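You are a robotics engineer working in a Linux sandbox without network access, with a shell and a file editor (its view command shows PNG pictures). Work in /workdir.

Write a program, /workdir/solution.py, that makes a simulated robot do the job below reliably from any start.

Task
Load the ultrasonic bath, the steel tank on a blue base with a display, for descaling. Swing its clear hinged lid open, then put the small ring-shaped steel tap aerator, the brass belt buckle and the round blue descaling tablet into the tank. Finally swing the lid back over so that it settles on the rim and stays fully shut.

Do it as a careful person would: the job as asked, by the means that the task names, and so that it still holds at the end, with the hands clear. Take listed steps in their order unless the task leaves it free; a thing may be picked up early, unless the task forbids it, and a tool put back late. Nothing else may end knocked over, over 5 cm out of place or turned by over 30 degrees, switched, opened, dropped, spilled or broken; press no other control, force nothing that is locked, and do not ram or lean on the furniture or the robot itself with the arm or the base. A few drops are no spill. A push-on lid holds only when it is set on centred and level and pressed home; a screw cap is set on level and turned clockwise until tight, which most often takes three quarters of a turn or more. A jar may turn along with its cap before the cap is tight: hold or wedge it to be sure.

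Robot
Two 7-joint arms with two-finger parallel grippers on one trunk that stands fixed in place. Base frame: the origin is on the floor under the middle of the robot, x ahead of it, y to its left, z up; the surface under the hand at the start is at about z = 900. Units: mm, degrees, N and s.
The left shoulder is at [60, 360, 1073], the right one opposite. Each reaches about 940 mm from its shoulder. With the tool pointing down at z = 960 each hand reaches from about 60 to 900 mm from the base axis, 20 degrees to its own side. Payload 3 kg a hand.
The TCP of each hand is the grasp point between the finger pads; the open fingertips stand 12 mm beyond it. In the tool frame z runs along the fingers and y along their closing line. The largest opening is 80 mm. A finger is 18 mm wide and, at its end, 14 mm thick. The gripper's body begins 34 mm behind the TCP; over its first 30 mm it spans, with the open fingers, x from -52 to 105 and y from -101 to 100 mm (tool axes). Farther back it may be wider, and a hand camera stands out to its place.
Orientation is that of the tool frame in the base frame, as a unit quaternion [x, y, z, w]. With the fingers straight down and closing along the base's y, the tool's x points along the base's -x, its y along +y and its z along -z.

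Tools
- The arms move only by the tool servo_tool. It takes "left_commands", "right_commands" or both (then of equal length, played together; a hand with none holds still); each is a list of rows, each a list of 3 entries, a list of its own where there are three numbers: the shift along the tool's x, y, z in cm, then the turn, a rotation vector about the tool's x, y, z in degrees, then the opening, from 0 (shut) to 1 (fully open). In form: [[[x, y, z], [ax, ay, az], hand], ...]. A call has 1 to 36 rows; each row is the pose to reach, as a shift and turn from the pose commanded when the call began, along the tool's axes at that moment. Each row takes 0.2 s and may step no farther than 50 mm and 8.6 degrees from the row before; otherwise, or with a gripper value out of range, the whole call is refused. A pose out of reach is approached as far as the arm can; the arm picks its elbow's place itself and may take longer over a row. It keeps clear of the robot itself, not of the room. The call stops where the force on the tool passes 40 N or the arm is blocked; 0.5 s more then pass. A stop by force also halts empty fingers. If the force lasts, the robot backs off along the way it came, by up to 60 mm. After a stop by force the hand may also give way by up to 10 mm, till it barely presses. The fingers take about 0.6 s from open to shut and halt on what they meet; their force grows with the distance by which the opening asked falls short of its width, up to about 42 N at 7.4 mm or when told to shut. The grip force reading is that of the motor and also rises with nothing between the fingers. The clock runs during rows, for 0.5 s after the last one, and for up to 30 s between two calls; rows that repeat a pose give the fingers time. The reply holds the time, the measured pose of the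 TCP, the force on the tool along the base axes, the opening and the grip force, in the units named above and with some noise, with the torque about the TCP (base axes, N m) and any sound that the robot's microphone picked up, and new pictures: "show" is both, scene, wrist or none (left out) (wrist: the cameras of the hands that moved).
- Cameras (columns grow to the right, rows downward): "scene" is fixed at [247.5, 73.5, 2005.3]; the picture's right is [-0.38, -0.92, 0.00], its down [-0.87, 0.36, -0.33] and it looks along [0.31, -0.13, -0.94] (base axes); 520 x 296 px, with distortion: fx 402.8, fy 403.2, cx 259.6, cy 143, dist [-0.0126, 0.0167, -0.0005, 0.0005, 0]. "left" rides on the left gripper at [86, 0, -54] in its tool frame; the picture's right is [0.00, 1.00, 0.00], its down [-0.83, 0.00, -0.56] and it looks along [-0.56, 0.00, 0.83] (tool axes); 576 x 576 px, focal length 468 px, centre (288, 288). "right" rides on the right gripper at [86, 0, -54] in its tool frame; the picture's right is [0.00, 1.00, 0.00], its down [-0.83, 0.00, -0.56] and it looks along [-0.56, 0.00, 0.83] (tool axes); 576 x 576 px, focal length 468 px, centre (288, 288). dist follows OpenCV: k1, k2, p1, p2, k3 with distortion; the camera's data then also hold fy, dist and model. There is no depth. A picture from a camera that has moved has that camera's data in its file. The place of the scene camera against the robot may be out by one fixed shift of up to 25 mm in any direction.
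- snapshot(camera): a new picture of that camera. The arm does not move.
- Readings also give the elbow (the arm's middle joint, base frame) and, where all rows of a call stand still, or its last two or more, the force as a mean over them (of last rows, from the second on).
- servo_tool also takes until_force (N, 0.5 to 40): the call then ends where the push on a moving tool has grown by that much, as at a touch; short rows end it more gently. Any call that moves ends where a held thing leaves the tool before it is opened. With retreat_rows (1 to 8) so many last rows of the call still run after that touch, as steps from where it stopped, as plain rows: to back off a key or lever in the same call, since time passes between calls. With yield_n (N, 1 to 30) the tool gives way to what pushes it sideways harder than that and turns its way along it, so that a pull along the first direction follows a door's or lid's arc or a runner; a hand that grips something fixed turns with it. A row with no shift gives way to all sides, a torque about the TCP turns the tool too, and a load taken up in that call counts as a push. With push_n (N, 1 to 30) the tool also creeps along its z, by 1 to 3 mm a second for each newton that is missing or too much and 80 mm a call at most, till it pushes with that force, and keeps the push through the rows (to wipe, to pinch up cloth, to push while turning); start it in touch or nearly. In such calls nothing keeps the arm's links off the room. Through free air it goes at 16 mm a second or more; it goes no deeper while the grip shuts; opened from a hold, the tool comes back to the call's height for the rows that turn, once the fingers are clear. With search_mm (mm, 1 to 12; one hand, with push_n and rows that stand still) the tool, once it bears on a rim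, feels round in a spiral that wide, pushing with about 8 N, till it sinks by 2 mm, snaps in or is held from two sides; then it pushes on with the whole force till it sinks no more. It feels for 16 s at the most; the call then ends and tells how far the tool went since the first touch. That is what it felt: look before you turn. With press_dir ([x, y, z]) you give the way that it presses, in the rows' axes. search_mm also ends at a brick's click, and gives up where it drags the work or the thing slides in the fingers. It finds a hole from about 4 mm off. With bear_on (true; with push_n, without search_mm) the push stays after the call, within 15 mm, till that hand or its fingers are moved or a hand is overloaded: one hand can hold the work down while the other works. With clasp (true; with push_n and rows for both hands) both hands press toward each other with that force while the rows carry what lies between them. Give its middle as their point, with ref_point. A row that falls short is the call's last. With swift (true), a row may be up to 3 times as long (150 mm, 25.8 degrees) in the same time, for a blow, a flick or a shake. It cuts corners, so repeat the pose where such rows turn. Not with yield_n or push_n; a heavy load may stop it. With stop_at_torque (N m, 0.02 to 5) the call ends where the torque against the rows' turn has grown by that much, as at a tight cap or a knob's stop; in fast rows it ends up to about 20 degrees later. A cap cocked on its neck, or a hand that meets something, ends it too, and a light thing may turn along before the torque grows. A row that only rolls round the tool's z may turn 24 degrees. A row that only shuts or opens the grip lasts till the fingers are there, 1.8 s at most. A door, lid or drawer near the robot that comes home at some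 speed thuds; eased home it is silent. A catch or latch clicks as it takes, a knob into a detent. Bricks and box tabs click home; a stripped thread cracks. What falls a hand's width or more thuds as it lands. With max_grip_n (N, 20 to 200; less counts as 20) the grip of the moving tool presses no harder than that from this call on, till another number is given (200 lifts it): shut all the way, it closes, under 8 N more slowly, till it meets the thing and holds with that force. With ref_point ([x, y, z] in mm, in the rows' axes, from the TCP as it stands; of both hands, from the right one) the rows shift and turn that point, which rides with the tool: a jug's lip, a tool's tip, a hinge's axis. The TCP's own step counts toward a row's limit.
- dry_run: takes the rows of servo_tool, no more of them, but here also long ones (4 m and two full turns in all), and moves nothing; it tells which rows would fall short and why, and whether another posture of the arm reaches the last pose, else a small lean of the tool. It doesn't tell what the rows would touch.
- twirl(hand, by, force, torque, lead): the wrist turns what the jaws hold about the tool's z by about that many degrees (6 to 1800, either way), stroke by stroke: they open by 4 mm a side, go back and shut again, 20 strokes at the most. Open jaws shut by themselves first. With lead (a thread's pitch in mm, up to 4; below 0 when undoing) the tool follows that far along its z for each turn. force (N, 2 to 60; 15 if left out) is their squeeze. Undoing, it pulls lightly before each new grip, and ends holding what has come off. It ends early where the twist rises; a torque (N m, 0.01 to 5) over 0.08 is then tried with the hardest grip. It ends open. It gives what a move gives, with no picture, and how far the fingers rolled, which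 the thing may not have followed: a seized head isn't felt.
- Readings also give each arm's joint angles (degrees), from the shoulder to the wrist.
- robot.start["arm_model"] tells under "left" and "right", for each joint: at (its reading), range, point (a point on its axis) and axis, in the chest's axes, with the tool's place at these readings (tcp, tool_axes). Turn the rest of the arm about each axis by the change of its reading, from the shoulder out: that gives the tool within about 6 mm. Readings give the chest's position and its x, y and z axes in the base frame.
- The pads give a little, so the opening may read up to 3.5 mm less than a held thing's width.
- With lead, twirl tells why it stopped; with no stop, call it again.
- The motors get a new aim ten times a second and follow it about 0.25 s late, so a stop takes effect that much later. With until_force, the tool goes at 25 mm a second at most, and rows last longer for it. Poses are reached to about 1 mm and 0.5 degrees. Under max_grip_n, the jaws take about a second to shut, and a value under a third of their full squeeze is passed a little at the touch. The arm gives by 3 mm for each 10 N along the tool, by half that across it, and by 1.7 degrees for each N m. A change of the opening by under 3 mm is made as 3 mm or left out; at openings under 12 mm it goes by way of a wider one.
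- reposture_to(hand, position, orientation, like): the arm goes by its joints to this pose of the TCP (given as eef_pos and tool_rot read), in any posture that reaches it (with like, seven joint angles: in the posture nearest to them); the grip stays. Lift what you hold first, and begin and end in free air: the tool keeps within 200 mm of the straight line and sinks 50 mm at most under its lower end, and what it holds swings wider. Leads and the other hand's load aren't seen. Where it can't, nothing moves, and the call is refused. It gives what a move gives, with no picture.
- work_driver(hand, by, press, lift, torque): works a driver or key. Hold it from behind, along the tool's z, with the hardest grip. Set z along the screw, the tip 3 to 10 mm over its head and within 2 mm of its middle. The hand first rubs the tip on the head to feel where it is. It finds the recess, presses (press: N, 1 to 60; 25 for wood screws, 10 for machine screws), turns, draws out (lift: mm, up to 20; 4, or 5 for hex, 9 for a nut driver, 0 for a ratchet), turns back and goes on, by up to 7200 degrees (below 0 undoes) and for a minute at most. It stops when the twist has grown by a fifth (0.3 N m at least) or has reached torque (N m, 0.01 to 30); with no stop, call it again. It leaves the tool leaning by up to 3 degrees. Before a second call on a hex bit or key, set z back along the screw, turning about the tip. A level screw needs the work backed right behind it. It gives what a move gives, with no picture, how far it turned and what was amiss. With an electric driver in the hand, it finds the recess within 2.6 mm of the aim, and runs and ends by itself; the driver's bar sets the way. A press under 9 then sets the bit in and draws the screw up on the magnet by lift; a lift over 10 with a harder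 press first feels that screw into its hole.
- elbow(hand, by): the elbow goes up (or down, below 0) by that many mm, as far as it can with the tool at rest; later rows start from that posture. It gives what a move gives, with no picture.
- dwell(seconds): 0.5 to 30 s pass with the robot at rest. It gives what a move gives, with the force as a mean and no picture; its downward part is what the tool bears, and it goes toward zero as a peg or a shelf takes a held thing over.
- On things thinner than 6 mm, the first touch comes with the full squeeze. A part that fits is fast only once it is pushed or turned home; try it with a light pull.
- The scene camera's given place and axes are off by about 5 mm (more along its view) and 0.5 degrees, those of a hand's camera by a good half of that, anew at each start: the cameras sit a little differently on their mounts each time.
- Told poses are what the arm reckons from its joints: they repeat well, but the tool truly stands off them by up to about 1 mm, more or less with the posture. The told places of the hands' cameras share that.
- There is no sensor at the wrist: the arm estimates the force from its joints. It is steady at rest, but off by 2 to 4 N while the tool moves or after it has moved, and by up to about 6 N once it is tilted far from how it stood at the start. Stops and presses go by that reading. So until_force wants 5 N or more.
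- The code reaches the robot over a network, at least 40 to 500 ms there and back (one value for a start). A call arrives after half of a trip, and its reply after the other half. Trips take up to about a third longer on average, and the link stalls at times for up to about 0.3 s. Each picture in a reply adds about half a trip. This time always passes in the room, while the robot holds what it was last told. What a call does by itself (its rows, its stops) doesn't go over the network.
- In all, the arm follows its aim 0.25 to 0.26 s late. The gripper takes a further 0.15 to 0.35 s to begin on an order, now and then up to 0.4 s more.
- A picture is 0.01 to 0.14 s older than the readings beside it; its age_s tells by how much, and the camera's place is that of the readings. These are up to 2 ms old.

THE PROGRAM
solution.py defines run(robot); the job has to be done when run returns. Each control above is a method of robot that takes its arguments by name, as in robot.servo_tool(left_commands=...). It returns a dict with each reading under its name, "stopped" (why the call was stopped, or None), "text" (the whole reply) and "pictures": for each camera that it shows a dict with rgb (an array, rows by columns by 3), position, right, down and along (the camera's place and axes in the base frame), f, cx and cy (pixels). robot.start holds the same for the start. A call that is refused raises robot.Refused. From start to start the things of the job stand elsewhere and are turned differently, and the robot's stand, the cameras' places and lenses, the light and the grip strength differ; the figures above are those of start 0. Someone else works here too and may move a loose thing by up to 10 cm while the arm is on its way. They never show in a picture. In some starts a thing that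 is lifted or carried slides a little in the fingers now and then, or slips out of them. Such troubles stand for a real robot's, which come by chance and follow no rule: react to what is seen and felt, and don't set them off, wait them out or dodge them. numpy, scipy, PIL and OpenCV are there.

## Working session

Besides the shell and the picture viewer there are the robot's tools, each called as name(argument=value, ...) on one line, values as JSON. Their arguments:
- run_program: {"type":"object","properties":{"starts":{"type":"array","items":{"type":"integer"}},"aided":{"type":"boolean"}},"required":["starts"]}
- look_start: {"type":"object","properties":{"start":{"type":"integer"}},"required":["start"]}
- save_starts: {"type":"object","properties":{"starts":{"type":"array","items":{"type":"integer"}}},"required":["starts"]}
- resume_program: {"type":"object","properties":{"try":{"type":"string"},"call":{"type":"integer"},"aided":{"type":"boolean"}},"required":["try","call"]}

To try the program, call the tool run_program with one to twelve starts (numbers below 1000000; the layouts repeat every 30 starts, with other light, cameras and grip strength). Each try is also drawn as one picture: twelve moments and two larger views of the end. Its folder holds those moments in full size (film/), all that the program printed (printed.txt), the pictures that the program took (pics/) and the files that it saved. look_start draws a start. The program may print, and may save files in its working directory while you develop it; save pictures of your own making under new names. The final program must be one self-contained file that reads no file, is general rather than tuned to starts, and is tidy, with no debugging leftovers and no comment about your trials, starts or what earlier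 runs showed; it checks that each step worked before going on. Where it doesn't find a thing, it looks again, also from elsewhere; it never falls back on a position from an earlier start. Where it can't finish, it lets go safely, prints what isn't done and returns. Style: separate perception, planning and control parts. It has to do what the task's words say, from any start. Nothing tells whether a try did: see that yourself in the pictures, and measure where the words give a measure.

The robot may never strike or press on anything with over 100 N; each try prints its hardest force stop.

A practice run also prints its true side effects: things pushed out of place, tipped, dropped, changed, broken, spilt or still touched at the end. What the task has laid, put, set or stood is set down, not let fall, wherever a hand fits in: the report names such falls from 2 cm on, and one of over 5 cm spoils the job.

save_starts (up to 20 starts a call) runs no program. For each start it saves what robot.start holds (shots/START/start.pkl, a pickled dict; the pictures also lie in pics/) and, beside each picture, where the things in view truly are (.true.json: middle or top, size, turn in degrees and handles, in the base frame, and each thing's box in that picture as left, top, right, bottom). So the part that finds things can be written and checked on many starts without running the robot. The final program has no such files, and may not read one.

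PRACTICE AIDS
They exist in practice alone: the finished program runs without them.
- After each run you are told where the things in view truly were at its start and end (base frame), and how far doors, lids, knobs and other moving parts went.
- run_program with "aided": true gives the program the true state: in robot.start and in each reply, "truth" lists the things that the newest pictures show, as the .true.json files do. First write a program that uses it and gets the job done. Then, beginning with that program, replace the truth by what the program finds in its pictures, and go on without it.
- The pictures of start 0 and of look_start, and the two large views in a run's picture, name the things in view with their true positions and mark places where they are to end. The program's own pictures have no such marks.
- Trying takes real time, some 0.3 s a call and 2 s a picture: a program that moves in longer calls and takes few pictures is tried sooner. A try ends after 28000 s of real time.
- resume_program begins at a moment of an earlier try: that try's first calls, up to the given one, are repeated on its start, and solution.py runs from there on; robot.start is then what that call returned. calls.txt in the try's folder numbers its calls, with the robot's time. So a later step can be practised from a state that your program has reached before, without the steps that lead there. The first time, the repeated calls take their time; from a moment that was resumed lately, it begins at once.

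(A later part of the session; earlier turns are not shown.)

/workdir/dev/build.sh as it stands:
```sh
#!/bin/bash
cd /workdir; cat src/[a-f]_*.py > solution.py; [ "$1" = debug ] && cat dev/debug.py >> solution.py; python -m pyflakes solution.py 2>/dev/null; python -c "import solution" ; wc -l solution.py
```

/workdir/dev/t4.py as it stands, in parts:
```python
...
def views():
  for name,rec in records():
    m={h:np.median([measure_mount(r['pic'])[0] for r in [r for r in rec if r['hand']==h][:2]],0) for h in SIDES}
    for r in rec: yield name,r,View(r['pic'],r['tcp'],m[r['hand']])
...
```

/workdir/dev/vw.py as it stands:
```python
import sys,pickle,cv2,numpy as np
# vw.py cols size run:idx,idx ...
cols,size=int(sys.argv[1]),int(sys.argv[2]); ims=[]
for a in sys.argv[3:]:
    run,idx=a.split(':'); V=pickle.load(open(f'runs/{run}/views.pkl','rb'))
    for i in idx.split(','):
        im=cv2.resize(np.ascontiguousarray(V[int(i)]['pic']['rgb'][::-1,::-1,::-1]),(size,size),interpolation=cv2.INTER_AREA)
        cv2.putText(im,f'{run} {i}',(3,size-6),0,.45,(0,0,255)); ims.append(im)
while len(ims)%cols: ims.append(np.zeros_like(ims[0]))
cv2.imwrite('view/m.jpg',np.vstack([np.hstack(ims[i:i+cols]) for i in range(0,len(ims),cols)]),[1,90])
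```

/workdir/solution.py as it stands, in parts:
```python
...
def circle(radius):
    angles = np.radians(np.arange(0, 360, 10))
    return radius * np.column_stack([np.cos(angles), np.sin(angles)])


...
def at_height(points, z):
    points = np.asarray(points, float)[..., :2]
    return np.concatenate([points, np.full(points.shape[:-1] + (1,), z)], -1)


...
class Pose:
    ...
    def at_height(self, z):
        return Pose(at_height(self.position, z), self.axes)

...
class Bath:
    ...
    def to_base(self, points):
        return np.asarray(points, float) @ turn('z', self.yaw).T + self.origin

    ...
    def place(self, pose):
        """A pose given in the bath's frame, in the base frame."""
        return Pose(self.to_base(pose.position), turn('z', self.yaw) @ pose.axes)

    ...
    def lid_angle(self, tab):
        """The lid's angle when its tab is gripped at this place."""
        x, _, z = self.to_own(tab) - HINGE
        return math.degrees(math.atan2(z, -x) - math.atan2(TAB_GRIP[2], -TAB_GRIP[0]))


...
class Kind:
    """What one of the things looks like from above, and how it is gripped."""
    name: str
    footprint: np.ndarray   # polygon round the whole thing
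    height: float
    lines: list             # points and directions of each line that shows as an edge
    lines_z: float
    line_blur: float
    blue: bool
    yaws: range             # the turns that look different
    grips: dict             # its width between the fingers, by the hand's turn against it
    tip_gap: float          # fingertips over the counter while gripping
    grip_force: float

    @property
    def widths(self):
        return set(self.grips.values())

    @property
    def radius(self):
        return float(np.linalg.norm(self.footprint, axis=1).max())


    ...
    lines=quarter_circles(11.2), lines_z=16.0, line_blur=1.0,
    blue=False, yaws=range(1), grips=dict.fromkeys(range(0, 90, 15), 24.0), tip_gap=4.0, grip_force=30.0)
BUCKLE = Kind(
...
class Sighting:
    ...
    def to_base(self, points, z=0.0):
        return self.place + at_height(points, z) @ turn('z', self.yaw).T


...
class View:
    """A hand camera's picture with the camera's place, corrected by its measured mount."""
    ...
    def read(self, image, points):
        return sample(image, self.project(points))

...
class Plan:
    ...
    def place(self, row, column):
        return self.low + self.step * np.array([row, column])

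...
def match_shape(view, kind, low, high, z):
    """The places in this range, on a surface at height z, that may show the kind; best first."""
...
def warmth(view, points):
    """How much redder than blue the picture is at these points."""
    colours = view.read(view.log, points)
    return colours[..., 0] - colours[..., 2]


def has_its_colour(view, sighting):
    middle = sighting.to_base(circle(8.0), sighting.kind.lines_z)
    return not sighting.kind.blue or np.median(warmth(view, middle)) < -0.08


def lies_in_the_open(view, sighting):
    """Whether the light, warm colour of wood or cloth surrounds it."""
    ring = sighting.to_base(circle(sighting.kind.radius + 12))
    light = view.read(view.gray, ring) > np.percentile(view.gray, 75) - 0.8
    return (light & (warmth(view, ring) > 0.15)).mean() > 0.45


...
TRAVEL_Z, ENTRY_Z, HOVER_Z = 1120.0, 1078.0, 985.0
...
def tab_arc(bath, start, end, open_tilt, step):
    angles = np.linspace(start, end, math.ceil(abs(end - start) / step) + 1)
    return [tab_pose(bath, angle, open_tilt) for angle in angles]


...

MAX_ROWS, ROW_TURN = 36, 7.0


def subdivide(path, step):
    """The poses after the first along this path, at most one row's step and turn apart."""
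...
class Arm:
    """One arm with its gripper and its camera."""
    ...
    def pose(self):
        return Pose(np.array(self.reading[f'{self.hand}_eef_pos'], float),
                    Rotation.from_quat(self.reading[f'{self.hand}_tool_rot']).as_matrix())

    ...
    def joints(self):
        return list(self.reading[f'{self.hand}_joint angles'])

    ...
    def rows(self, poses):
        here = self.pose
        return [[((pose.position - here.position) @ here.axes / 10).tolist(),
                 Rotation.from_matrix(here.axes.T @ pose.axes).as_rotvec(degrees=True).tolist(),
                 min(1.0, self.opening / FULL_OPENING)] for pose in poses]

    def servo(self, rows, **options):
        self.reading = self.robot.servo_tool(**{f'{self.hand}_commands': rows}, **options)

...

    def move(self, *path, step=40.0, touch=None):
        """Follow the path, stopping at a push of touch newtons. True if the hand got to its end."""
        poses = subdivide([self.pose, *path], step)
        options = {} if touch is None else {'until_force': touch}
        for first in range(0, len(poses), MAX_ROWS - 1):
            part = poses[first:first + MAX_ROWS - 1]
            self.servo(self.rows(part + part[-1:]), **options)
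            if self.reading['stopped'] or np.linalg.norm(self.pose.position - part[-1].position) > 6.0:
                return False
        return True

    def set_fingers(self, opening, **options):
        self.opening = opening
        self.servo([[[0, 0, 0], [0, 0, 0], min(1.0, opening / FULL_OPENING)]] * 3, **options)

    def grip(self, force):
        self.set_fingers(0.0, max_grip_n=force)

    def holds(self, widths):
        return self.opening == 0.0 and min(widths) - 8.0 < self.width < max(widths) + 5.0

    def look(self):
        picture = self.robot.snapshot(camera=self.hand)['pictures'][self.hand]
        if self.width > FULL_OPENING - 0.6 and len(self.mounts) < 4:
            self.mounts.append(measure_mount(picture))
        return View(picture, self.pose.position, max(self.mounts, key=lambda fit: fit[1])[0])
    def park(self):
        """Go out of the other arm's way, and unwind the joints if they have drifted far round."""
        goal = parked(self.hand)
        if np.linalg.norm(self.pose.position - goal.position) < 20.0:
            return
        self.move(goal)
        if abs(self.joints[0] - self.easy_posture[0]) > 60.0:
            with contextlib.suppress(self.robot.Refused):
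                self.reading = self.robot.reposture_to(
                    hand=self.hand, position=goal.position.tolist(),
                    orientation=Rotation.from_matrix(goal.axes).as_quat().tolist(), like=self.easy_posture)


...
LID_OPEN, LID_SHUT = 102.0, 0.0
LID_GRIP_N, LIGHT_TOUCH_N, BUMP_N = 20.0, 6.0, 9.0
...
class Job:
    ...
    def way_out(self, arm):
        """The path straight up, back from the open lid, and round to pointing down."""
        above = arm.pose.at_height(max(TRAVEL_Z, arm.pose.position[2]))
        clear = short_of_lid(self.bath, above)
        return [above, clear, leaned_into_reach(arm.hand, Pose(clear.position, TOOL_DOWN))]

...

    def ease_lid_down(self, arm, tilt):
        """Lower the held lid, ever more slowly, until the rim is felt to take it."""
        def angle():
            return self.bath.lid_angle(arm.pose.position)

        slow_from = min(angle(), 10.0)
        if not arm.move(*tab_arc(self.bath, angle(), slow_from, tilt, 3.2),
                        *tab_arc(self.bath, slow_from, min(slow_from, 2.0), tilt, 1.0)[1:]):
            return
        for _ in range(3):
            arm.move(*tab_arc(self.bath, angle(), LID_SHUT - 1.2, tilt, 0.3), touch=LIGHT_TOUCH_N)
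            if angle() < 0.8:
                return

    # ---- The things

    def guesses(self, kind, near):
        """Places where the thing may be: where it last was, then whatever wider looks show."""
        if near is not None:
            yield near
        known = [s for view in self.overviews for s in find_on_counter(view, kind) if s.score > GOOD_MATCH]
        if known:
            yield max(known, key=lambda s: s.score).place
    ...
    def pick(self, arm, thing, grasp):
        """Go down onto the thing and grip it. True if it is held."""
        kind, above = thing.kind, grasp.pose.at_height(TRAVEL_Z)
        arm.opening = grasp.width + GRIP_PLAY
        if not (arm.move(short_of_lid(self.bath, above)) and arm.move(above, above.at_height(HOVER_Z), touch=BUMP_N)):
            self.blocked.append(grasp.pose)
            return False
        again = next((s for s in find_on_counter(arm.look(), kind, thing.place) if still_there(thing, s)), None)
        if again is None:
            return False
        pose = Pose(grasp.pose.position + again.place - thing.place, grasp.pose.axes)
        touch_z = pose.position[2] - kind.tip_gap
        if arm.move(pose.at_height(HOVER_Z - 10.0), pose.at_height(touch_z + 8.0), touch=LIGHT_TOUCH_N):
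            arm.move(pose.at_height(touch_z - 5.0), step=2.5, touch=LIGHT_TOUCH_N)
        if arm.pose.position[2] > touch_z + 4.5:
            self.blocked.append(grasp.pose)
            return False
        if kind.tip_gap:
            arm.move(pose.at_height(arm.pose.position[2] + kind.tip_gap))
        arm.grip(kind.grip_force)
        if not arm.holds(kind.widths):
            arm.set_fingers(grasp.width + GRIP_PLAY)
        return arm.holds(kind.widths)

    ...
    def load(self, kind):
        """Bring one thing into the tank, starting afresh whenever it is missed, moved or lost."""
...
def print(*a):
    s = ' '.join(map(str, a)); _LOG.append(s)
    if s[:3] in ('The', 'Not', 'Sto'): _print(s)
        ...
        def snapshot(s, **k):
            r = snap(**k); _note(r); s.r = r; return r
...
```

```bash
cd /workdir; cat > dev/ed.py <<'E'
def sub(f,a,b):
    s=open(f).read(); assert s.count(a)==1,(f,a,s.count(a)); open(f,'w').write(s.replace(a,b))
def between(f,a,b,new):
    s=open(f).read(); i=s.index(a); j=s.index(b,i) if b else len(s); open(f,'w').write(s[:i]+new+s[j:])
A,B,P,D,C,J=['src/'+n+'.py' for n in ('a_head','b_perc1','c_perc2','d_plan','e_ctrl','f_job')]
E
python - <<'E'
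import sys; sys.path.insert(0,'dev')
from ed import *
between(J,'    def ease_lid_down','    # ---- The things','''    def ease_lid_down(self, arm, tilt):
        """Lower the held lid, slowly at the last, until two touches in one place show the rim has it.

        The tab shifts a little between the pads as it pivots, so the rim is felt for."""
        def angle():
            return self.bath.lid_angle(arm.pose.position)

        if not arm.move(*tab_arc(self.bath, angle(), min(angle(), 9.0), tilt, 3.2)):
            return
        last_touch = math.inf
        for _ in range(5):
            arm.move(*tab_arc(self.bath, angle(), LID_SHUT - 4.0, tilt, 0.4), touch=LIGHT_TOUCH_N)
            if angle() < LID_SHUT - 3.0 or last_touch - angle() < 0.3:
                return
            last_touch = angle()

''')
sub(J,"above = arm.pose.at_height(max(TRAVEL_Z, arm.pose.position[2]))","above = arm.pose.at_height(max(ENTRY_Z, arm.pose.position[2]))")
between(J,"        touch_z = pose.position[2] - kind.tip_gap","        arm.grip(kind.grip_force)",'''        grip_z = pose.position[2]
        if arm.move(pose.at_height(HOVER_Z - 10.0), pose.at_height(grip_z + 8.0), touch=LIGHT_TOUCH_N):
            arm.move(pose.at_height(grip_z if kind.tip_gap else grip_z - 5.0), step=2.0, touch=LIGHT_TOUCH_N)
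        if arm.pose.position[2] > grip_z + 4.5:
            self.blocked.append(grasp.pose)
            return False
''')
sub(A,"# fingertips over the counter while gripping","# fingertips over the counter while gripping; at 0 they feel for it")
s=open(A).read().replace("tip_gap=4.0","tip_gap=3.5"); open(A,'w').write(s)
between(C,"    def move(self","    def set_fingers",'''    def move(self, *path, step=40.0, touch=None):
        """Follow the path, stopping at a push of touch newtons. True if the hand got to its end."""
        if self.joints[3] < STRAIGHT_ELBOW:
            self.bend_elbow()
        poses = subdivide([self.pose, *path], step)
        options = {} if touch is None else {'until_force': touch}
        for first in range(0, len(poses), MAX_ROWS - 1):
            part = poses[first:first + MAX_ROWS - 1]
            self.servo(self.rows(part + part[-1:]), **options)
            if self.reading['stopped'] or np.linalg.norm(self.pose.position - part[-1].position) > 6.0:
                return False
        return True

    def reposture(self, pose, like):
        with contextlib.suppress(self.robot.Refused):
            self.reading = self.robot.reposture_to(
                hand=self.hand, position=pose.position.tolist(),
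                orientation=Rotation.from_matrix(pose.axes).as_quat().tolist(), like=like)

    def bend_elbow(self):
        """Rows can't draw back an arm that is stretched past its longest reach; its joints can."""
        bent = np.add(self.joints, (0, -20, 0, 40, 0, -20, 0))
        self.reposture(Pose(self.pose.position + (-20.0, 0.0, 0.0), self.pose.axes), bent.tolist())

''')
between(C,"            with contextlib.suppress(self.robot.Refused):\n                self.reading = self.robot.reposture_to(\n                    hand=self.hand, position=goal",None,"            self.reposture(goal, self.easy_posture)\n")
sub(C,"MAX_ROWS, ROW_TURN = 36, 7.0\n","MAX_ROWS, ROW_TURN = 36, 7.0\nSTRAIGHT_ELBOW = 27.0\n")
E
sed -n 126,134p runs/012_start33/log.txt | cut -c1-150; grep -n " 20[5-9]\.\| 21[0-2]\." runs/012_start33/calls.txt; grep -ho " q\[[^]]*\]" runs/012_start3[0-2]/log.txt runs/012_start3[67]/log.txt | tr -d 'q[]' | awk '{print $4}' | sort -n | head -8 | xargs;  sed -n 55,64p runs/012_start35/log.txt | cut -c1-150
cat src/[a-f]_*.py > solution.py; cat >> solution.py <<'E'
def run(robot):
    robot.start['pictures']=dict(robot.snapshot(camera='right')['pictures'])
    arm=Arm(robot,'right'); print(arm.joints,arm.pose.position)
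    arm.bend_elbow(); print(arm.joints,arm.pose.position,arm.reading['text'][-200:])
    arm.park(); print(arm.joints,arm.pose.position)
E
```

```text
  t197 r carry<put_in_tank<load n18 [ 752.1  110.3 1014. ] [-0. 12. 15.] F[-0.7, 0.7, 0.2] w35.9 q[ 22  52  21  56 -12  56  36] el1207 
  t199 r carry<put_in_tank<load n10 [751.9 109.6 989. ] [ 0. 12. 15.] F[0.3, -0.3, 1.2] w35.9 q[ 22  53  20  57 -12  54  35] el1200 
  t201 r set_fingers<put_in_tank<load n3 [751.9 109.6 989.1] [ 0. 12. 15.] F[0.4, -0.4, 1.4] w45.9 q[ 22  53  20  57 -12  54  35] el1200 
  t204 r put_in_tank<load n10 [ 751.5  109.8 1078.1] [ 0. 12. 15.] F[-1.8, 0.7, -1.3] w45.9 q[ 24  53  20  45 -11  66  35] el1203 
  t205 r withdraw<load n3 [ 749.3  109.6 1119.4] [ 0. 12. 15.] F[-1.9, 1.0, 0.1] w45.9 q[29 59 14 26 -6 78 33] el1168 
  t207 r withdraw<load n6 [ 730.8  111.3 1120.8] [ 0. 11. 15.] F[-0.3, 0.7, -0.3] w79.9 q[33 69 12  6 -6 88 33] el1113 ['right hand out of reach, appr
  t210 r look_from<seen_in_tank<load n14 [ 705.2   73.7 1134. ] [76.  4. -8.] F[-0.7, 1.0, 0.0] w79.9 q[ 34  66  19   6 -22 100 -41] el1130 ['right ha
  view 20
  t211 r withdraw<seen_in_tank<load n2 [ 705.    73.9 1134.2] [76.  4. -8.] F[-0.8, 0.8, 0.2] w79.9 q[ 34  66  19   6 -22 100 -41] el1131 
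95:95 205.3 s servo_tool
96:96 206.8 s servo_tool
97:97 209.8 s servo_tool
98:98 209.9 s snapshot
99:99 211.0 s servo_tool
100:100 211.8 s servo_tool
26 27 33 37 38 43 43 45
  t87 l carry<put_in_tank<load n10 [777.7 -72.1 980.9] [  0.   6. -27.] F[0.3, -1.1, 1.3] w22.8 q[24 54  6 56 21 54 16] el1195 
  t89 l set_fingers<put_in_tank<load n3 [777.7 -72.1 980.8] [ -0.   6. -27.] F[0.2, -0.9, 1.4] w32.7 q[24 54  6 56 21 54 16] el1195 
  t92 l put_in_tank<load n11 [ 777.2  -71.8 1078.2] [  0.   6. -27.] F[-0.9, -1.3, 0.8] w32.7 q[24 52  5 44 19 67 21] el1201 
  t94 l withdraw<load n3 [ 776.2  -70.6 1119. ] [  0.   6. -27.] F[1.0, -1.2, 0.1] w32.7 q[24 59  7 26 16 77 25] el1165 
  t95 l withdraw<load n8 [ 760.9  -72.8 1120.8] [  0.   6. -27.] F[0.1, -0.9, 1.5] w79.8 q[27 69 -8  7 30 87 27] el1108 ['left hand out of reach, appr
  t97 l look_from<seen_in_tank<load n14 [ 757.9  -56.6 1123.8] [-19.  10. -18.] F[-0.6, -1.0, 0.7] w79.8 q[29 58 -9 26 25 86  4] el1172 ['left hand ou
  view 10
  t99 l withdraw<seen_in_tank<load n2 [ 757.9  -56.5 1123.7] [-19.  10. -18.] F[-0.8, -1.0, 0.6] w79.8 q[29 58 -9 26 25 85  4] el1172 
  t101 l withdraw<seen_in_tank<load n7 [ 732.3  -56.9 1120.4] [-0. 15. -0.] F[0.7, -0.7, 0.7] w79.8 q[ 45  42 -21  55   7  72  30] el1254 
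find_in_tank (0.1s): ('tap aerator', '[784.  -82.6 954. ] yaw0 0.70', ([782.0, -82.0, 962.0], 166.0, 0))
```

resume_program(try="runs/012_start33", call=97)

```text
start 33: the program ran to its end; ended at 216 s after 3 calls; force stops 0; side effects: none; picture: runs/013_start33/film.png
truly, at the start (base frame, mm): ultrasonic bath lid middle [745.0, 80.0, 1041.0], turned to -0.0 degrees (shut 0.0, open 105.0); tap aerator middle [658.0, 240.0, 908.0], turned 88.0 degrees; ultrasonic bath top [750.0, 80.0, 954.0], turned -90.0 degrees; brass belt buckle middle [425.0, -43.0, 904.0], turned -170.0 degrees; descaling tablet middle [535.0, -108.0, 908.0], turned -120.0 degrees
truly, at the end (base frame, mm): ultrasonic bath lid middle [837.0, 80.0, 1126.0], turned to 101.1 degrees (shut 0.0, open 105.0); tap aerator middle [723.0, 135.0, 962.0], turned 156.0 degrees; ultrasonic bath top [750.0, 80.0, 954.0], turned -90.0 degrees; brass belt buckle middle [729.0, 32.0, 958.0], turned -90.0 degrees; descaling tablet middle [754.0, 112.0, 962.0], turned -50.0 degrees; wind-up torch crank middle [567.0, -558.0, 966.0], turned to 0.0 degrees (shut 0.0, open 360.0); sponge middle [550.0, 350.0, 916.0]; battery tester button middle [576.0, -334.0, 927.0], slid to -0.0 (shut 0.0, open 3.0); nail brush middle [510.0, 560.0, 917.0], turned -75.0 degrees; wind-up torch switch switch middle [609.0, -501.0, 941.0], turned to -0.0 degrees (shut 0.0, open 20.0); battery tester middle [610.0, -360.0, 919.0], turned -90.0 degrees; wind-up torch middle [601.0, -535.0, 920.0], turned -104.0 degrees; battery charger refresh button middle [575.0, -200.0, 925.0], slid to -0.0 (shut 0.0, open 3.0)
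truly, parts that move: ultrasonic bath lid turns from 0 (shut) to 105 (open) degrees: -0 at the start, -0 to 101.1 on the way, 101.1 at the end; battery charger refresh button slides from 0 (shut) to 3 (open) mm: -0 at the start, -0 to -0 on the way, -0 at the end; battery tester button slides from 0 (shut) to 3 (open) mm: -0 at the start, -0 to -0 on the way, -0 at the end; ultrasonic bath start button slides from 0 (shut) to 3 (open) mm: -0 at the start, -0 to -0 on the way, -0 at the end; ultrasonic bath time button slides from 0 (shut) to 3 (open) mm: -0 at the start, -0 to -0 on the way, -0 at the end; left top drawer slides from 0 (shut) to 380 (open) mm: 0 at the start, 0 to 0 on the way, 0 at the end; crank washer crank turns from 0 (shut) to 360 (open) degrees: 0 at the start, 0 to 0 on the way, 0 at the end; wool wash dispenser pump slides from 0 (shut) to 13 (open) mm: -0 at the start, -0 to -0 on the way, -0 at the end
[33.8, 66.0, 18.7, 6.0, -21.9, 100.3, -41.0] [ 705.4   73.9 1133.8]
[23.4, 38.1, 20.9, 58.0, -17.6, 78.2, -34.3] [ 684.9   73.5 1133.9] nt angles: [23.4, 38.1, 20.9, 58.0, -17.6, 78.2, -34.3]
right_elbow: [282.8, -232.2, 1274.0]
chest position: [-0.0, -0.1, 1072.9]
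chest axes: [[1.0, 0.0, 0.0], [0.0, 1.0, 0.0001], [0.0, -0.0001, 1.0]]
[-5.8, -39.8, -0.6, 128.9, -0.3, 91.0, -6.2] [ 389.3 -398.7 1250.4]
```

```bash
cd /workdir; cat > dev/moved.py <<'E'
import sys,re,glob
for d in sorted(glob.glob(f'runs/{sys.argv[1]}_start*')):
    try: L=open(d+'/log.txt').read().split('\n')
    except FileNotFoundError: continue
    seen={}
    for i,l in enumerate(L):
        m=re.match(r"find_on_counter.*?\('(.*?)'.*\(\[(.*?)\], (.*?), (\d+)\)\)",l)
        if m:
            p=[float(v) for v in m[2].split(',')]
            if m[1] in seen and max(abs(a-b) for a,b in zip(p,seen[m[1]]))>3: print(d[5:],i,m[1],seen[m[1]],'->',p,'tilt',m[4])
            seen[m[1]]=p
E
for r in 006 007 009 012; do python dev/moved.py $r; done; grep -n "find_on_counter\|plan_gr\|pick" runs/012_start36/log.txt | tail -22 | sed 's/ q\[[^]]*\] el[0-9]*//' | cut -c1-170
```

```text
63:find_on_counter (0.4s): ('belt buckle', ['[535.  68. 900.] yaw76 0.83', '[555.5  63.  900. ] yaw77 0.42'], ([533.0, 67.0, 904.0], 74.0, 0))
64:plan_grasps (0.1s): (5, [(array([-14.,  -0.,   0.]), 48.0), (array([-14.,  10.,   0.]), 48.0), (array([-14.,  20.,   0.]), 48.0)])
68:  t112 l pick<load n4 [ 535.2   68.2 1120.3] [-14.  -0.   0.] F[1.1, 0.8, 0.9] w68.0 
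69:  t118 l pick<load n6 [534.8  67.2 984.2] [-14.   0.  -0.] F[0.3, -0.3, 0.3] w68.0 
71:find_on_counter (0.4s): ('belt buckle', ['[535.   66.5 900. ] yaw75 0.81', '[555.  60. 900.] yaw69 0.46'], ([533.0, 67.0, 904.0], 74.0, 0))
72:  t123 l pick<load n4 [535.3  66.9 919.9] [-14.  -0.  -0.] F[-1.0, 0.9, 0.1] w68.0 
73:  t125 l pick<load n7 [534.8  66.4 912.2] [-14.  -0.   0.] F[1.4, 1.4, 0.2] w67.8 ["stopped in row 6 (left hand): the force on the tool changed by as much as was asked
74:  t127 l set_fingers<grip<pick<load n3 [535.3  66.2 912.2] [-14.   0.   0.] F[1.4, 1.6, -0.5] w44.3 
91:find_on_counter (0.6s): ('descaling tablet', [], ([460.0, -178.0, 908.0], -52.0, 0))
92:find_on_counter (0.5s): ('descaling tablet', [], ([460.0, -178.0, 908.0], -52.0, 0))
96:find_on_counter (0.6s): ('descaling tablet', [], ([460.0, -178.0, 908.0], -52.0, 0))
100:find_on_counter (0.5s): ('descaling tablet', [], ([460.0, -178.0, 908.0], -52.0, 0))
103:find_on_counter (0.6s): ('descaling tablet', ['[ 460.5 -175.   900. ] yaw0 0.93'], ([460.0, -178.0, 908.0], -52.0, 0))
107:find_on_counter (0.1s): ('descaling tablet', ['[ 459.5 -177.5  900. ] yaw0 0.92'], ([460.0, -178.0, 908.0], -52.0, 0))
108:plan_grasps (0.2s): (95, [(array([ 0., -0.,  0.]), 38.0), (array([15., -0.,  0.]), 38.0), (array([-15.,  -0.,   0.]), 38.0)])
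112:  t184 r pick<load n3 [ 460.2 -177.2 1120. ] [ 0. -0.  0.] F[0.5, -0.9, -0.1] w58.0 
113:  t191 r pick<load n6 [ 459.5 -176.6  984.4] [-0.  0. -0.] F[1.1, 0.2, 1.2] w58.0 
115:find_on_counter (0.1s): ('descaling tablet', ['[ 459. -178.  900.] yaw0 0.90'], ([460.0, -178.0, 908.0], -52.0, 0))
116:  t195 r pick<load n4 [ 458.8 -178.4  920.7] [-0. -0.  0.] F[0.7, 0.5, 1.1] w58.0 
117:  t197 r pick<load n7 [ 458.7 -177.9  911.9] [-0. -0.  0.] F[0.0, 0.7, 0.7] w58.0 ["stopped in row 7 (right hand): the force on the tool changed by as much as was ask
118:  t199 r pick<load n2 [ 459.1 -178.   915.6] [-0. -0. -0.] F[1.6, 0.3, -1.2] w58.0 
119:  t201 r set_fingers<grip<pick<load n3 [ 459.1 -177.9  915.5] [-0. -0. -0.] F[1.5, 0.4, -1.3] w36.3 
```

```bash
cd /workdir; grep -n "view\|find_" runs/012_start36/log.txt | sed -n '1,6p;44,56p' | cut -c1-110; cat > dev/t12.py <<'E'
import sys,pickle; sys.path.insert(0,'.')
import solution as S, numpy as np
V=pickle.load(open(f'runs/{sys.argv[1]}/views.pkl','rb'))
k={'a':S.AERATOR,'b':S.BUCKLE,'t':S.TABLET}[sys.argv[2]]
hc=S.has_its_colour; S.has_its_colour=lambda *a:True
for i in map(int,sys.argv[3].split(',')):
    v=V[i]; w=S.View(v['pic'],v['tcp'],v['mount'])
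    for s in S.match_shape(w,k,(180,-620),(1050,620),900)[:3]:
        ring=s.to_base(S.circle(k.radius+12))
        print(i,s.place.round(),round(s.score,2),'warm',np.median(S.warmth(w,s.to_base(S.circle(8.),k.lines_z))).round(2),'ring',np.median(S.warmth(w,ring)).round(2),S.lies_in_the_open(w,s))
E
dev/build.sh; python dev/t12.py 012_start36 t 0,1,15,16,17,18; python dev/vw.py 3 400 012_start36:0,1,17
```

```text
3:  view 0
4:find_bath (0.6s): (None, [776.0, 30.0, 1046.0])
7:  view 1
8:find_bath (0.7s): (array([701.1,  33. ,   0. ]), [776.0, 30.0, 1046.0])
9:  t14 l look_from<bath_views<locate_bath n8 [ 536.3   34.2 1135.1] [ 0. -0.  0.] F[0.7, 1.2, 0.6] w80.0 q[ 1
10:  view 2
115:find_on_counter (0.1s): ('descaling tablet', ['[ 459. -178.  900.] yaw0 0.90'], ([460.0, -178.0, 908.0], -
121:  view 19
122:find_bath (0.1s): (array([701.7,  33.2,   0.6]), [778.0, 33.0, 1046.0])
131:  view 20
134:find_in_tank (0.2s): ('belt buckle', '[686.2 -13.8 954. ] yaw88 0.87', ([686.0, -14.0, 958.0], 89.0, 0))
135:find_in_tank (0.1s): ('descaling tablet', '[704.7  68.7 954. ] yaw0 0.82', ([704.0, 67.0, 962.0], -51.0, 0
136:find_in_tank (0.1s): ('tap aerator', '[676.7  90.2 954. ] yaw0 0.63', ([677.0, 89.0, 962.0], -29.0, 0))
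138:  t240 l look_from<bath_views n12 [ 537.3   31.  1135.3] [ 1. -0.  0.] F[-0.5, -0.7, 0.2] w80.0 q[-32  10 
139:  view 21
140:find_bath (0.1s): (array([703.4,  33. ,   0.5]), [778.0, 33.0, 1046.0])
142:  t243 l look_from<bath_views n6 [ 499.9   31.8 1300.1] [ 1. 14. -0.] F[1.1, 0.8, -1.4] w80.0 q[-33 -19  6
143:  view 22
144:find_bath (0.1s): (array([702.6,  34. ,   0.8]), [778.0, 33.0, 1046.0])
1082 solution.py
0 [ 460. -178.  900.] 0.95 warm -0.02 ring 0.45 True
0 [ 532. -390.  900.] 0.55 warm 0.04 ring 0.68 True
0 [532.  64. 900.] 0.54 warm 0.33 ring 0.28 True
1 [533.  74. 900.] 0.57 warm 0.44 ring 0.41 True
1 [622.  68. 900.] 0.49 warm -0.37 ring -0.21 False
1 [626. -58. 900.] 0.48 warm -0.06 ring -0.22 False
15 [624.  68. 900.] 0.47 warm -0.37 ring -0.17 False
15 [631. -58. 900.] 0.47 warm -0.06 ring -0.25 False
15 [624. -21. 900.] 0.45 warm -0.37 ring -0.14 False
16 [ 460. -175.  900.] 0.93 warm -0.19 ring 0.41 True
16 [624. -12. 900.] 0.5 warm -0.37 ring -0.21 False
16 [623.  80. 900.] 0.5 warm -0.34 ring -0.13 False
17 [ 460. -178.  900.] 0.93 warm -0.16 ring 0.47 True
18 [ 459. -178.  900.] 0.91 warm -0.16 ring 0.47 True
```

View /workdir/view/m.jpg

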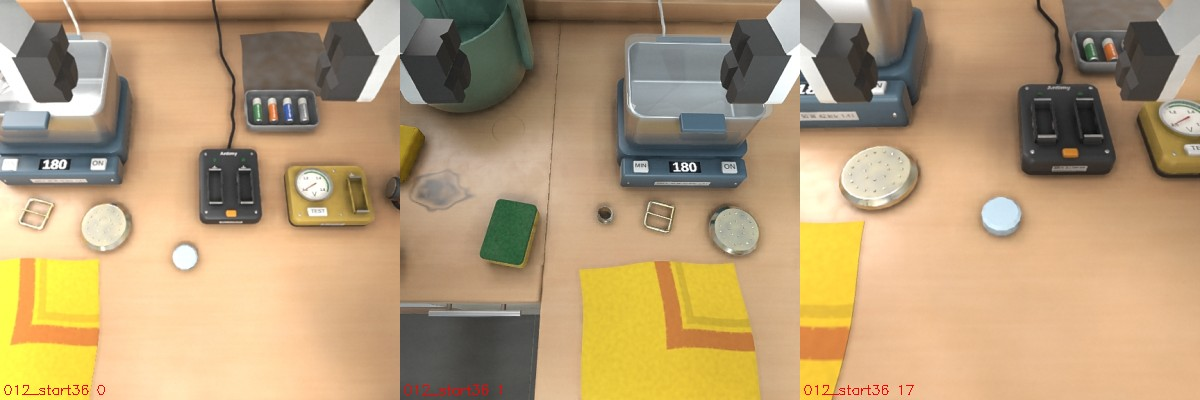

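```bash
cd /workdir; python - <<'E'
import sys; sys.path.insert(0,'dev')
from ed import *
between(P,"def has_its_colour","def lies_in_the_open",'''def has_its_colour(view, sighting):
    """Bright light bleaches the pale blue, so next to none is asked of a near perfect outline."""
    middle = sighting.to_base(circle(8.0), sighting.kind.lines_z)
    return not sighting.kind.blue or np.median(warmth(view, middle)) < (0.1 if sighting.score > 0.8 else -0.08)


''')
E
cat > dev/drop.py <<'E'

# ---------------- forced drops
_carry = Job.carry; _dropped = set()
def _cd(self, arm, kind, *path, **o):
    if kind not in _dropped:
        _dropped.add(kind)
        rng = np.random.default_rng(int(abs(sum(arm.joints)) * 1000))
        poses = subdivide([arm.pose, *path], 30.0)
        k = int(rng.integers(min(4, len(poses) - 1), len(poses)))
        rows = arm.rows(poses[:k + 1])
        rows[-1][2] = (arm.width + 8) / 80
        arm.opening = arm.width + 8
        arm.servo(rows + [rows[-1]])
        _print('DROP', kind.name, arm.pose.position)
        arm.grip(30)
        raise Slipped
    return _carry(self, arm, kind, *path, **o)
Job.carry = _cd
E
dev/build.sh debug; cat dev/drop.py >> solution.py
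```

```text
1141 solution.py
```

run_program(starts=[38,39,41,42,43], aided=true)

```text
start 38: the program ran to its end; ended at 389 s after 178 calls; force stops 0; side effects: descaling tablet was dropped, not set down; descaling tablet was let fall 20 cm into its place; picture: runs/014_start38/film.png
truly, at the start (base frame, mm): ultrasonic bath lid middle [695.0, 30.0, 1041.0], turned to -0.0 degrees (shut 0.0, open 105.0); tap aerator middle [616.0, 229.0, 908.0], turned -5.0 degrees; ultrasonic bath top [700.0, 30.0, 954.0], turned -90.0 degrees; brass belt buckle middle [505.0, 201.0, 904.0], turned 8.0 degrees; descaling tablet middle [288.0, -91.0, 908.0], turned 107.0 degrees; tea towel holder bottom arm middle [856.0, 116.0, 1557.0], turned to 8.0 degrees (shut 0.0, open 80.0); crank washer crank middle [840.0, 399.0, 1057.0], turned to 0.0 degrees (shut 0.0, open 360.0)
truly, at the end (base frame, mm): ultrasonic bath lid middle [688.0, 27.0, 1041.0], turned to -0.0 degrees (shut 0.0, open 105.0); tap aerator middle [669.0, 82.0, 962.0], turned 55.0 degrees; ultrasonic bath top [693.0, 27.0, 954.0], turned -91.0 degrees; brass belt buckle middle [675.0, -20.0, 958.0], turned -1.0 degrees; descaling tablet middle [525.0, 24.0, 908.0], turned 20.0 degrees; battery tester button middle [526.0, -384.0, 927.0], slid to -0.0 (shut 0.0, open 3.0); sponge middle [500.0, 300.0, 916.0]; wind-up torch crank middle [518.0, -608.0, 966.0], turned to 0.0 degrees (shut 0.0, open 360.0); battery tester middle [560.0, -410.0, 919.0], turned -90.0 degrees; wind-up torch switch switch middle [559.0, -551.0, 941.0], turned to -0.0 degrees (shut 0.0, open 20.0); battery charger refresh button middle [525.0, -250.0, 925.0], slid to -0.0 (shut 0.0, open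 3.0); wind-up torch middle [551.0, -585.0, 920.0], turned -104.0 degrees; battery charger middle [580.0, -250.0, 918.0], turned -90.0 degrees; yellow sponge middle [640.0, 510.0, 916.0]
truly, parts that move: ultrasonic bath lid turns from 0 (shut) to 105 (open) degrees: -0 at the start, -0 to 101.3 on the way, -0 at the end; tea towel holder bottom arm turns from 0 (shut) to 80 (open) degrees: 8 at the start, 8 to 8 on the way, 8 at the end; crank washer crank turns from 0 (shut) to 360 (open) degrees: 0 at the start, 0 to 0 on the way, 0 at the end; battery charger refresh button slides from 0 (shut) to 3 (open) mm: -0 at the start, -0 to -0 on the way, -0 at the end; ultrasonic bath start button slides from 0 (shut) to 3 (open) mm: -0 at the start, -0 to -0 on the way, -0 at the end; battery tester button slides from 0 (shut) to 3 (open) mm: -0 at the start, -0 to -0 on the way, -0 at the end; ultrasonic bath time button slides from 0 (shut) to 3 (open) mm: -0 at the start, -0 to -0 on the way, -0 at the end; left top drawer slides from 0 (shut) to 380 (open) mm: 0 at the start, 0 to 0 on the way, 0 at the end
DROP tap aerator [ 604.7  198.2 1122.4]
The tap aerator slipped out of the fingers.
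DROP belt buckle [ 506.8  184.9 1121.1]
The belt buckle slipped out of the fingers.
DROP descaling tablet [ 519.    20.4 1132.9]
The descaling tablet slipped out of the fingers.
The bath is loaded and its lid is shut.

start 39: the program ran to its end; ended at 560 s after 254 calls; force stops 0; side effects: tap aerator was dropped, not set down; tap aerator was let fall 21 cm into its place; picture: runs/014_start39/film.png
truly, at the start (base frame, mm): ultrasonic bath lid middle [695.0, 30.0, 1041.0], turned to -0.0 degrees (shut 0.0, open 105.0); tap aerator middle [484.0, 227.0, 908.0], turned 72.0 degrees; ultrasonic bath top [700.0, 30.0, 954.0], turned -90.0 degrees; brass belt buckle middle [515.0, 103.0, 904.0], turned -118.0 degrees; descaling tablet middle [437.0, -193.0, 908.0], turned 52.0 degrees; battery charger refresh button middle [525.0, -250.0, 925.0], slid to -0.0 (shut 0.0, open 3.0)
truly, at the end (base frame, mm): ultrasonic bath lid middle [695.0, 26.0, 1041.0], turned to -0.0 degrees (shut 0.0, open 105.0); tap aerator middle [355.0, 112.0, 912.0], turned 132.0 degrees; ultrasonic bath top [700.0, 26.0, 954.0], turned -91.0 degrees; brass belt buckle middle [682.0, -23.0, 958.0], turned -91.0 degrees; descaling tablet middle [704.0, 83.0, 962.0], turned 51.0 degrees; battery tester button middle [526.0, -384.0, 927.0], slid to -0.0 (shut 0.0, open 3.0); nail brush middle [460.0, 510.0, 917.0], turned -75.0 degrees; sponge middle [500.0, 300.0, 916.0]; wind-up torch crank middle [517.0, -608.0, 966.0], turned to 0.0 degrees (shut 0.0, open 360.0); battery tester middle [560.0, -410.0, 919.0], turned -90.0 degrees; battery charger refresh button middle [525.0, -250.0, 925.0], slid to -0.0 (shut 0.0, open 3.0); wind-up torch switch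 switch middle [559.0, -551.0, 941.0], turned to -0.0 degrees (shut 0.0, open 20.0); wind-up torch middle [551.0, -585.0, 920.0], turned -104.0 degrees; battery charger middle [580.0, -250.0, 918.0], turned -90.0 degrees; yellow sponge middle [640.0, 510.0, 916.0]
truly, parts that move: ultrasonic bath lid turns from 0 (shut) to 105 (open) degrees: -0 at the start, -0 to 102.1 on the way, -0 at the end; battery charger refresh button slides from 0 (shut) to 3 (open) mm: -0 at the start, -0 to -0 on the way, -0 at the end; battery tester button slides from 0 (shut) to 3 (open) mm: -0 at the start, -0 to -0 on the way, -0 at the end; wind-up torch crank turns from 0 (shut) to 360 (open) degrees: 0 at the start, 0 to 0 on the way, 0 at the end; wind-up torch switch switch turns from 0 (shut) to 20 (open) degrees: -0 at the start, -0 to -0 on the way, -0 at the end; ultrasonic bath time button slides from 0 (shut) to 3 (open) mm: -0 at the start, -0 to -0 on the way, -0 at the end; ultrasonic bath start button slides from 0 (shut) to 3 (open) mm: -0 at the start, -0 to -0 on the way, -0 at the end; left top drawer slides from 0 (shut) to 380 (open) mm: 0 at the start, 0 to 0 on the way, 0 at the end
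DROP tap aerator [ 509.8  120.8 1127.4]
The tap aerator slipped out of the fingers.
DROP belt buckle [ 514.7  102.9 1098.3]
The belt buckle slipped out of the fingers.
DROP descaling tablet [ 436.3 -192.8 1051.1]
The descaling tablet slipped out of the fingers.
Not done: put in the tap aerator.

start 41: the program ran to its end; ended at 314 s after 151 calls; force stops 0; side effects: none; picture: runs/014_start41/film.png
truly, at the start (base frame, mm): ultrasonic bath lid middle [695.0, 80.0, 1041.0], turned to -0.0 degrees (shut 0.0, open 105.0); tap aerator middle [575.0, 269.0, 908.0], turned 41.0 degrees; ultrasonic bath top [700.0, 80.0, 954.0], turned -90.0 degrees; brass belt buckle middle [452.0, -110.0, 904.0], turned -79.0 degrees; descaling tablet middle [405.0, -247.0, 908.0], turned 108.0 degrees; tea towel holder bottom arm middle [856.0, 166.0, 1557.0], turned to 8.0 degrees (shut 0.0, open 80.0); tea towel holder second arm middle [858.0, 176.0, 1599.0], turned to 13.0 degrees (shut 0.0, open 80.0); ultrasonic bath time button middle [602.0, 150.0, 946.0], slid to -0.0 (shut 0.0, open 3.0); battery charger refresh button middle [525.0, -200.0, 925.0], slid to -0.0 (shut 0.0, open 3.0)
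truly, at the end (base frame, mm): ultrasonic bath lid middle [694.0, 77.0, 1041.0], turned to -0.0 degrees (shut 0.0, open 105.0); tap aerator middle [675.0, 132.0, 962.0], turned 112.0 degrees; brass belt buckle middle [685.0, 29.0, 958.0], turned -93.0 degrees; descaling tablet middle [703.0, 112.0, 962.0], turned 102.0 degrees; wind-up torch crank middle [518.0, -558.0, 966.0], turned to 0.0 degrees (shut 0.0, open 360.0); sponge middle [500.0, 350.0, 916.0]; battery tester button middle [526.0, -334.0, 927.0], slid to -0.0 (shut 0.0, open 3.0); wind-up torch switch switch middle [559.0, -501.0, 941.0], turned to -0.0 degrees (shut 0.0, open 20.0); battery tester middle [560.0, -360.0, 919.0], turned -90.0 degrees; wind-up torch middle [551.0, -535.0, 920.0], turned -104.0 degrees; battery charger refresh button middle [525.0, -200.0, 925.0], slid to -0.0 (shut 0.0, open 3.0); battery charger middle [580.0, -200.0, 918.0], turned -90.0 degrees; ultrasonic bath time button middle [602.0, 148.0, 946.0], slid to -0.0 (shut 0.0, open 3.0)
truly, parts that move: ultrasonic bath lid turns from 0 (shut) to 105 (open) degrees: -0 at the start, -0 to 101.9 on the way, -0 at the end; tea towel holder bottom arm turns from 0 (shut) to 80 (open) degrees: 8 at the start, 8 to 8 on the way, 8 at the end; tea towel holder second arm turns from 0 (shut) to 80 (open) degrees: 13 at the start, 13 to 13 on the way, 13 at the end; ultrasonic bath time button slides from 0 (shut) to 3 (open) mm: -0 at the start, -0 to -0 on the way, -0 at the end; battery charger refresh button slides from 0 (shut) to 3 (open) mm: -0 at the start, -0 to -0 on the way, -0 at the end; battery tester button slides from 0 (shut) to 3 (open) mm: -0 at the start, -0 to -0 on the way, -0 at the end; wind-up torch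 switch switch turns from 0 (shut) to 20 (open) degrees: -0 at the start, -0 to -0 on the way, -0 at the end; ultrasonic bath start button slides from 0 (shut) to 3 (open) mm: -0 at the start, -0 to -0 on the way, -0 at the end
DROP tap aerator [ 545.5  124.3 1132.3]
The tap aerator slipped out of the fingers.
DROP belt buckle [ 453.5 -109.4 1050.1]
The belt buckle slipped out of the fingers.
DROP descaling tablet [ 405.1 -247.2 1099.5]
The descaling tablet slipped out of the fingers.
The bath is loaded and its lid is shut.

start 42: the program ran to its end; ended at 346 s after 152 calls; force stops 0; side effects: none; picture: runs/014_start42/film.png
truly, at the start (base frame, mm): ultrasonic bath lid middle [745.0, -20.0, 1041.0], turned to -0.0 degrees (shut 0.0, open 105.0); tap aerator middle [598.0, 126.0, 908.0], turned 140.0 degrees; ultrasonic bath top [750.0, -20.0, 954.0], turned -90.0 degrees; brass belt buckle middle [378.0, -148.0, 904.0], turned -151.0 degrees; descaling tablet middle [463.0, -251.0, 908.0], turned -139.0 degrees
truly, at the end (base frame, mm): ultrasonic bath lid middle [746.0, -18.0, 1041.0], turned to -0.0 degrees (shut 0.0, open 105.0); tap aerator middle [725.0, 38.0, 962.0], turned 68.0 degrees; ultrasonic bath top [751.0, -18.0, 954.0], turned -90.0 degrees; brass belt buckle middle [734.0, -66.0, 958.0], turned -89.0 degrees; descaling tablet middle [752.0, 15.0, 962.0], turned 150.0 degrees; nail brush middle [510.0, 460.0, 917.0], turned -75.0 degrees; battery tester button middle [576.0, -434.0, 927.0], slid to -0.0 (shut 0.0, open 3.0); battery charger refresh button middle [575.0, -300.0, 925.0], slid to -0.0 (shut 0.0, open 3.0); sponge middle [550.0, 250.0, 916.0]; battery tester middle [610.0, -460.0, 919.0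], turned -90.0 degrees; wind-up torch crank middle [568.0, -658.0, 966.0], turned to 0.0 degrees (shut 0.0, open 360.0); battery charger middle [630.0, -300.0, 918.0], turned -90.0 degrees; wind-up torch switch switch middle [609.0, -601.0, 941.0], turned to -0.0 degrees (shut 0.0, open 20.0)
truly, parts that move: ultrasonic bath lid turns from 0 (shut) to 105 (open) degrees: -0 at the start, -0 to 100.8 on the way, -0 at the end; battery charger refresh button slides from 0 (shut) to 3 (open) mm: -0 at the start, -0 to -0 on the way, -0 at the end; ultrasonic bath time button slides from 0 (shut) to 3 (open) mm: -0 at the start, -0 to -0 on the way, -0 at the end; ultrasonic bath start button slides from 0 (shut) to 3 (open) mm: -0 at the start, -0 to -0 on the way, -0 at the end; left top drawer slides from 0 (shut) to 380 (open) mm: 0 at the start, 0 to 0 on the way, 0 at the end; crank washer crank turns from 0 (shut) to 360 (open) degrees: 0 at the start, 0 to 0 on the way, 0 at the end; battery tester button slides from 0 (shut) to 3 (open) mm: -0 at the start, -0 to -0 on the way, -0 at the end; middle top drawer slides from 0 (shut) to 380 (open) mm: 0 at the start, 0 to 0 on the way, 0 at the end
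DROP tap aerator [ 586.3   14.3 1131.4]
The tap aerator slipped out of the fingers.
DROP belt buckle [ 375.4 -148.7 1077.9]
The belt buckle slipped out of the fingers.
DROP descaling tablet [ 461.2 -250.5 1099. ]
The descaling tablet slipped out of the fingers.
The bath is loaded and its lid is shut.

start 43: the program ran to its end; ended at 341 s after 166 calls; force stops 0; side effects: none; picture: runs/014_start43/film.png
truly, at the start (base frame, mm): ultrasonic bath lid middle [695.0, 80.0, 1041.0], turned to -0.0 degrees (shut 0.0, open 105.0); tap aerator middle [633.0, 281.0, 908.0], turned 87.0 degrees; ultrasonic bath top [700.0, 80.0, 954.0], turned -90.0 degrees; brass belt buckle middle [552.0, 234.0, 904.0], turned -53.0 degrees; descaling tablet middle [293.0, -194.0, 908.0], turned -166.0 degrees; battery charger refresh button middle [525.0, -200.0, 925.0], slid to -0.0 (shut 0.0, open 3.0); sponge middle [500.0, 350.0, 916.0]; ultrasonic bath time button middle [602.0, 150.0, 946.0], slid to -0.0 (shut 0.0, open 3.0); battery charger middle [580.0, -200.0, 918.0], turned -90.0 degrees
truly, at the end (base frame, mm): ultrasonic bath lid middle [683.0, 76.0, 1041.0], turned to -0.0 degrees (shut 0.0, open 105.0); tap aerator middle [663.0, 131.0, 962.0], turned 156.0 degrees; ultrasonic bath top [688.0, 76.0, 954.0], turned -90.0 degrees; brass belt buckle middle [670.0, 28.0, 958.0], turned -3.0 degrees; descaling tablet middle [691.0, 108.0, 962.0], turned -167.0 degrees; wind-up torch crank middle [517.0, -558.0, 966.0], turned to 0.0 degrees (shut 0.0, open 360.0); sponge middle [500.0, 350.0, 916.0]; battery tester button middle [526.0, -334.0, 927.0], slid to -0.0 (shut 0.0, open 3.0); wind-up torch switch switch middle [559.0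, -501.0, 941.0], turned to -0.0 degrees (shut 0.0, open 20.0); battery tester middle [560.0, -360.0, 919.0], turned -90.0 degrees; wind-up torch middle [551.0, -535.0, 920.0], turned -104.0 degrees; battery charger refresh button middle [525.0, -200.0, 925.0], slid to -0.0 (shut 0.0, open 3.0); battery charger middle [580.0, -200.0, 918.0], turned -90.0 degrees; ultrasonic bath time button middle [590.0, 146.0, 946.0], slid to -0.0 (shut 0.0, open 3.0)
truly, parts that move: ultrasonic bath lid turns from 0 (shut) to 105 (open) degrees: -0 at the start, -0 to 101 on the way, -0 at the end; battery charger refresh button slides from 0 (shut) to 3 (open) mm: -0 at the start, -0 to -0 on the way, -0 at the end; ultrasonic bath time button slides from 0 (shut) to 3 (open) mm: -0 at the start, -0 to -0 on the way, -0 at the end; battery tester button slides from 0 (shut) to 3 (open) mm: -0 at the start, -0 to -0 on the way, -0 at the end; wind-up torch switch switch turns from 0 (shut) to 20 (open) degrees: -0 at the start, -0 to -0 on the way, -0 at the end; ultrasonic bath start button slides from 0 (shut) to 3 (open) mm: -0 at the start, -0 to -0 on the way, -0 at the end; tea towel holder bottom arm turns from 0 (shut) to 80 (open) degrees: 8 at the start, 8 to 8 on the way, 8 at the end; crank washer crank turns from 0 (shut) to 360 (open) degrees: 0 at the start, 0 to 0 on the way, 0 at the end
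DROP tap aerator [ 549.3  112.1 1133.7]
The tap aerator slipped out of the fingers.
DROP belt buckle [ 545.4  175.3 1125.4]
The belt buckle slipped out of the fingers.
DROP descaling tablet [ 292.5 -193.8 1099.3]
The descaling tablet slipped out of the fingers.
The bath is loaded and its lid is shut.
```

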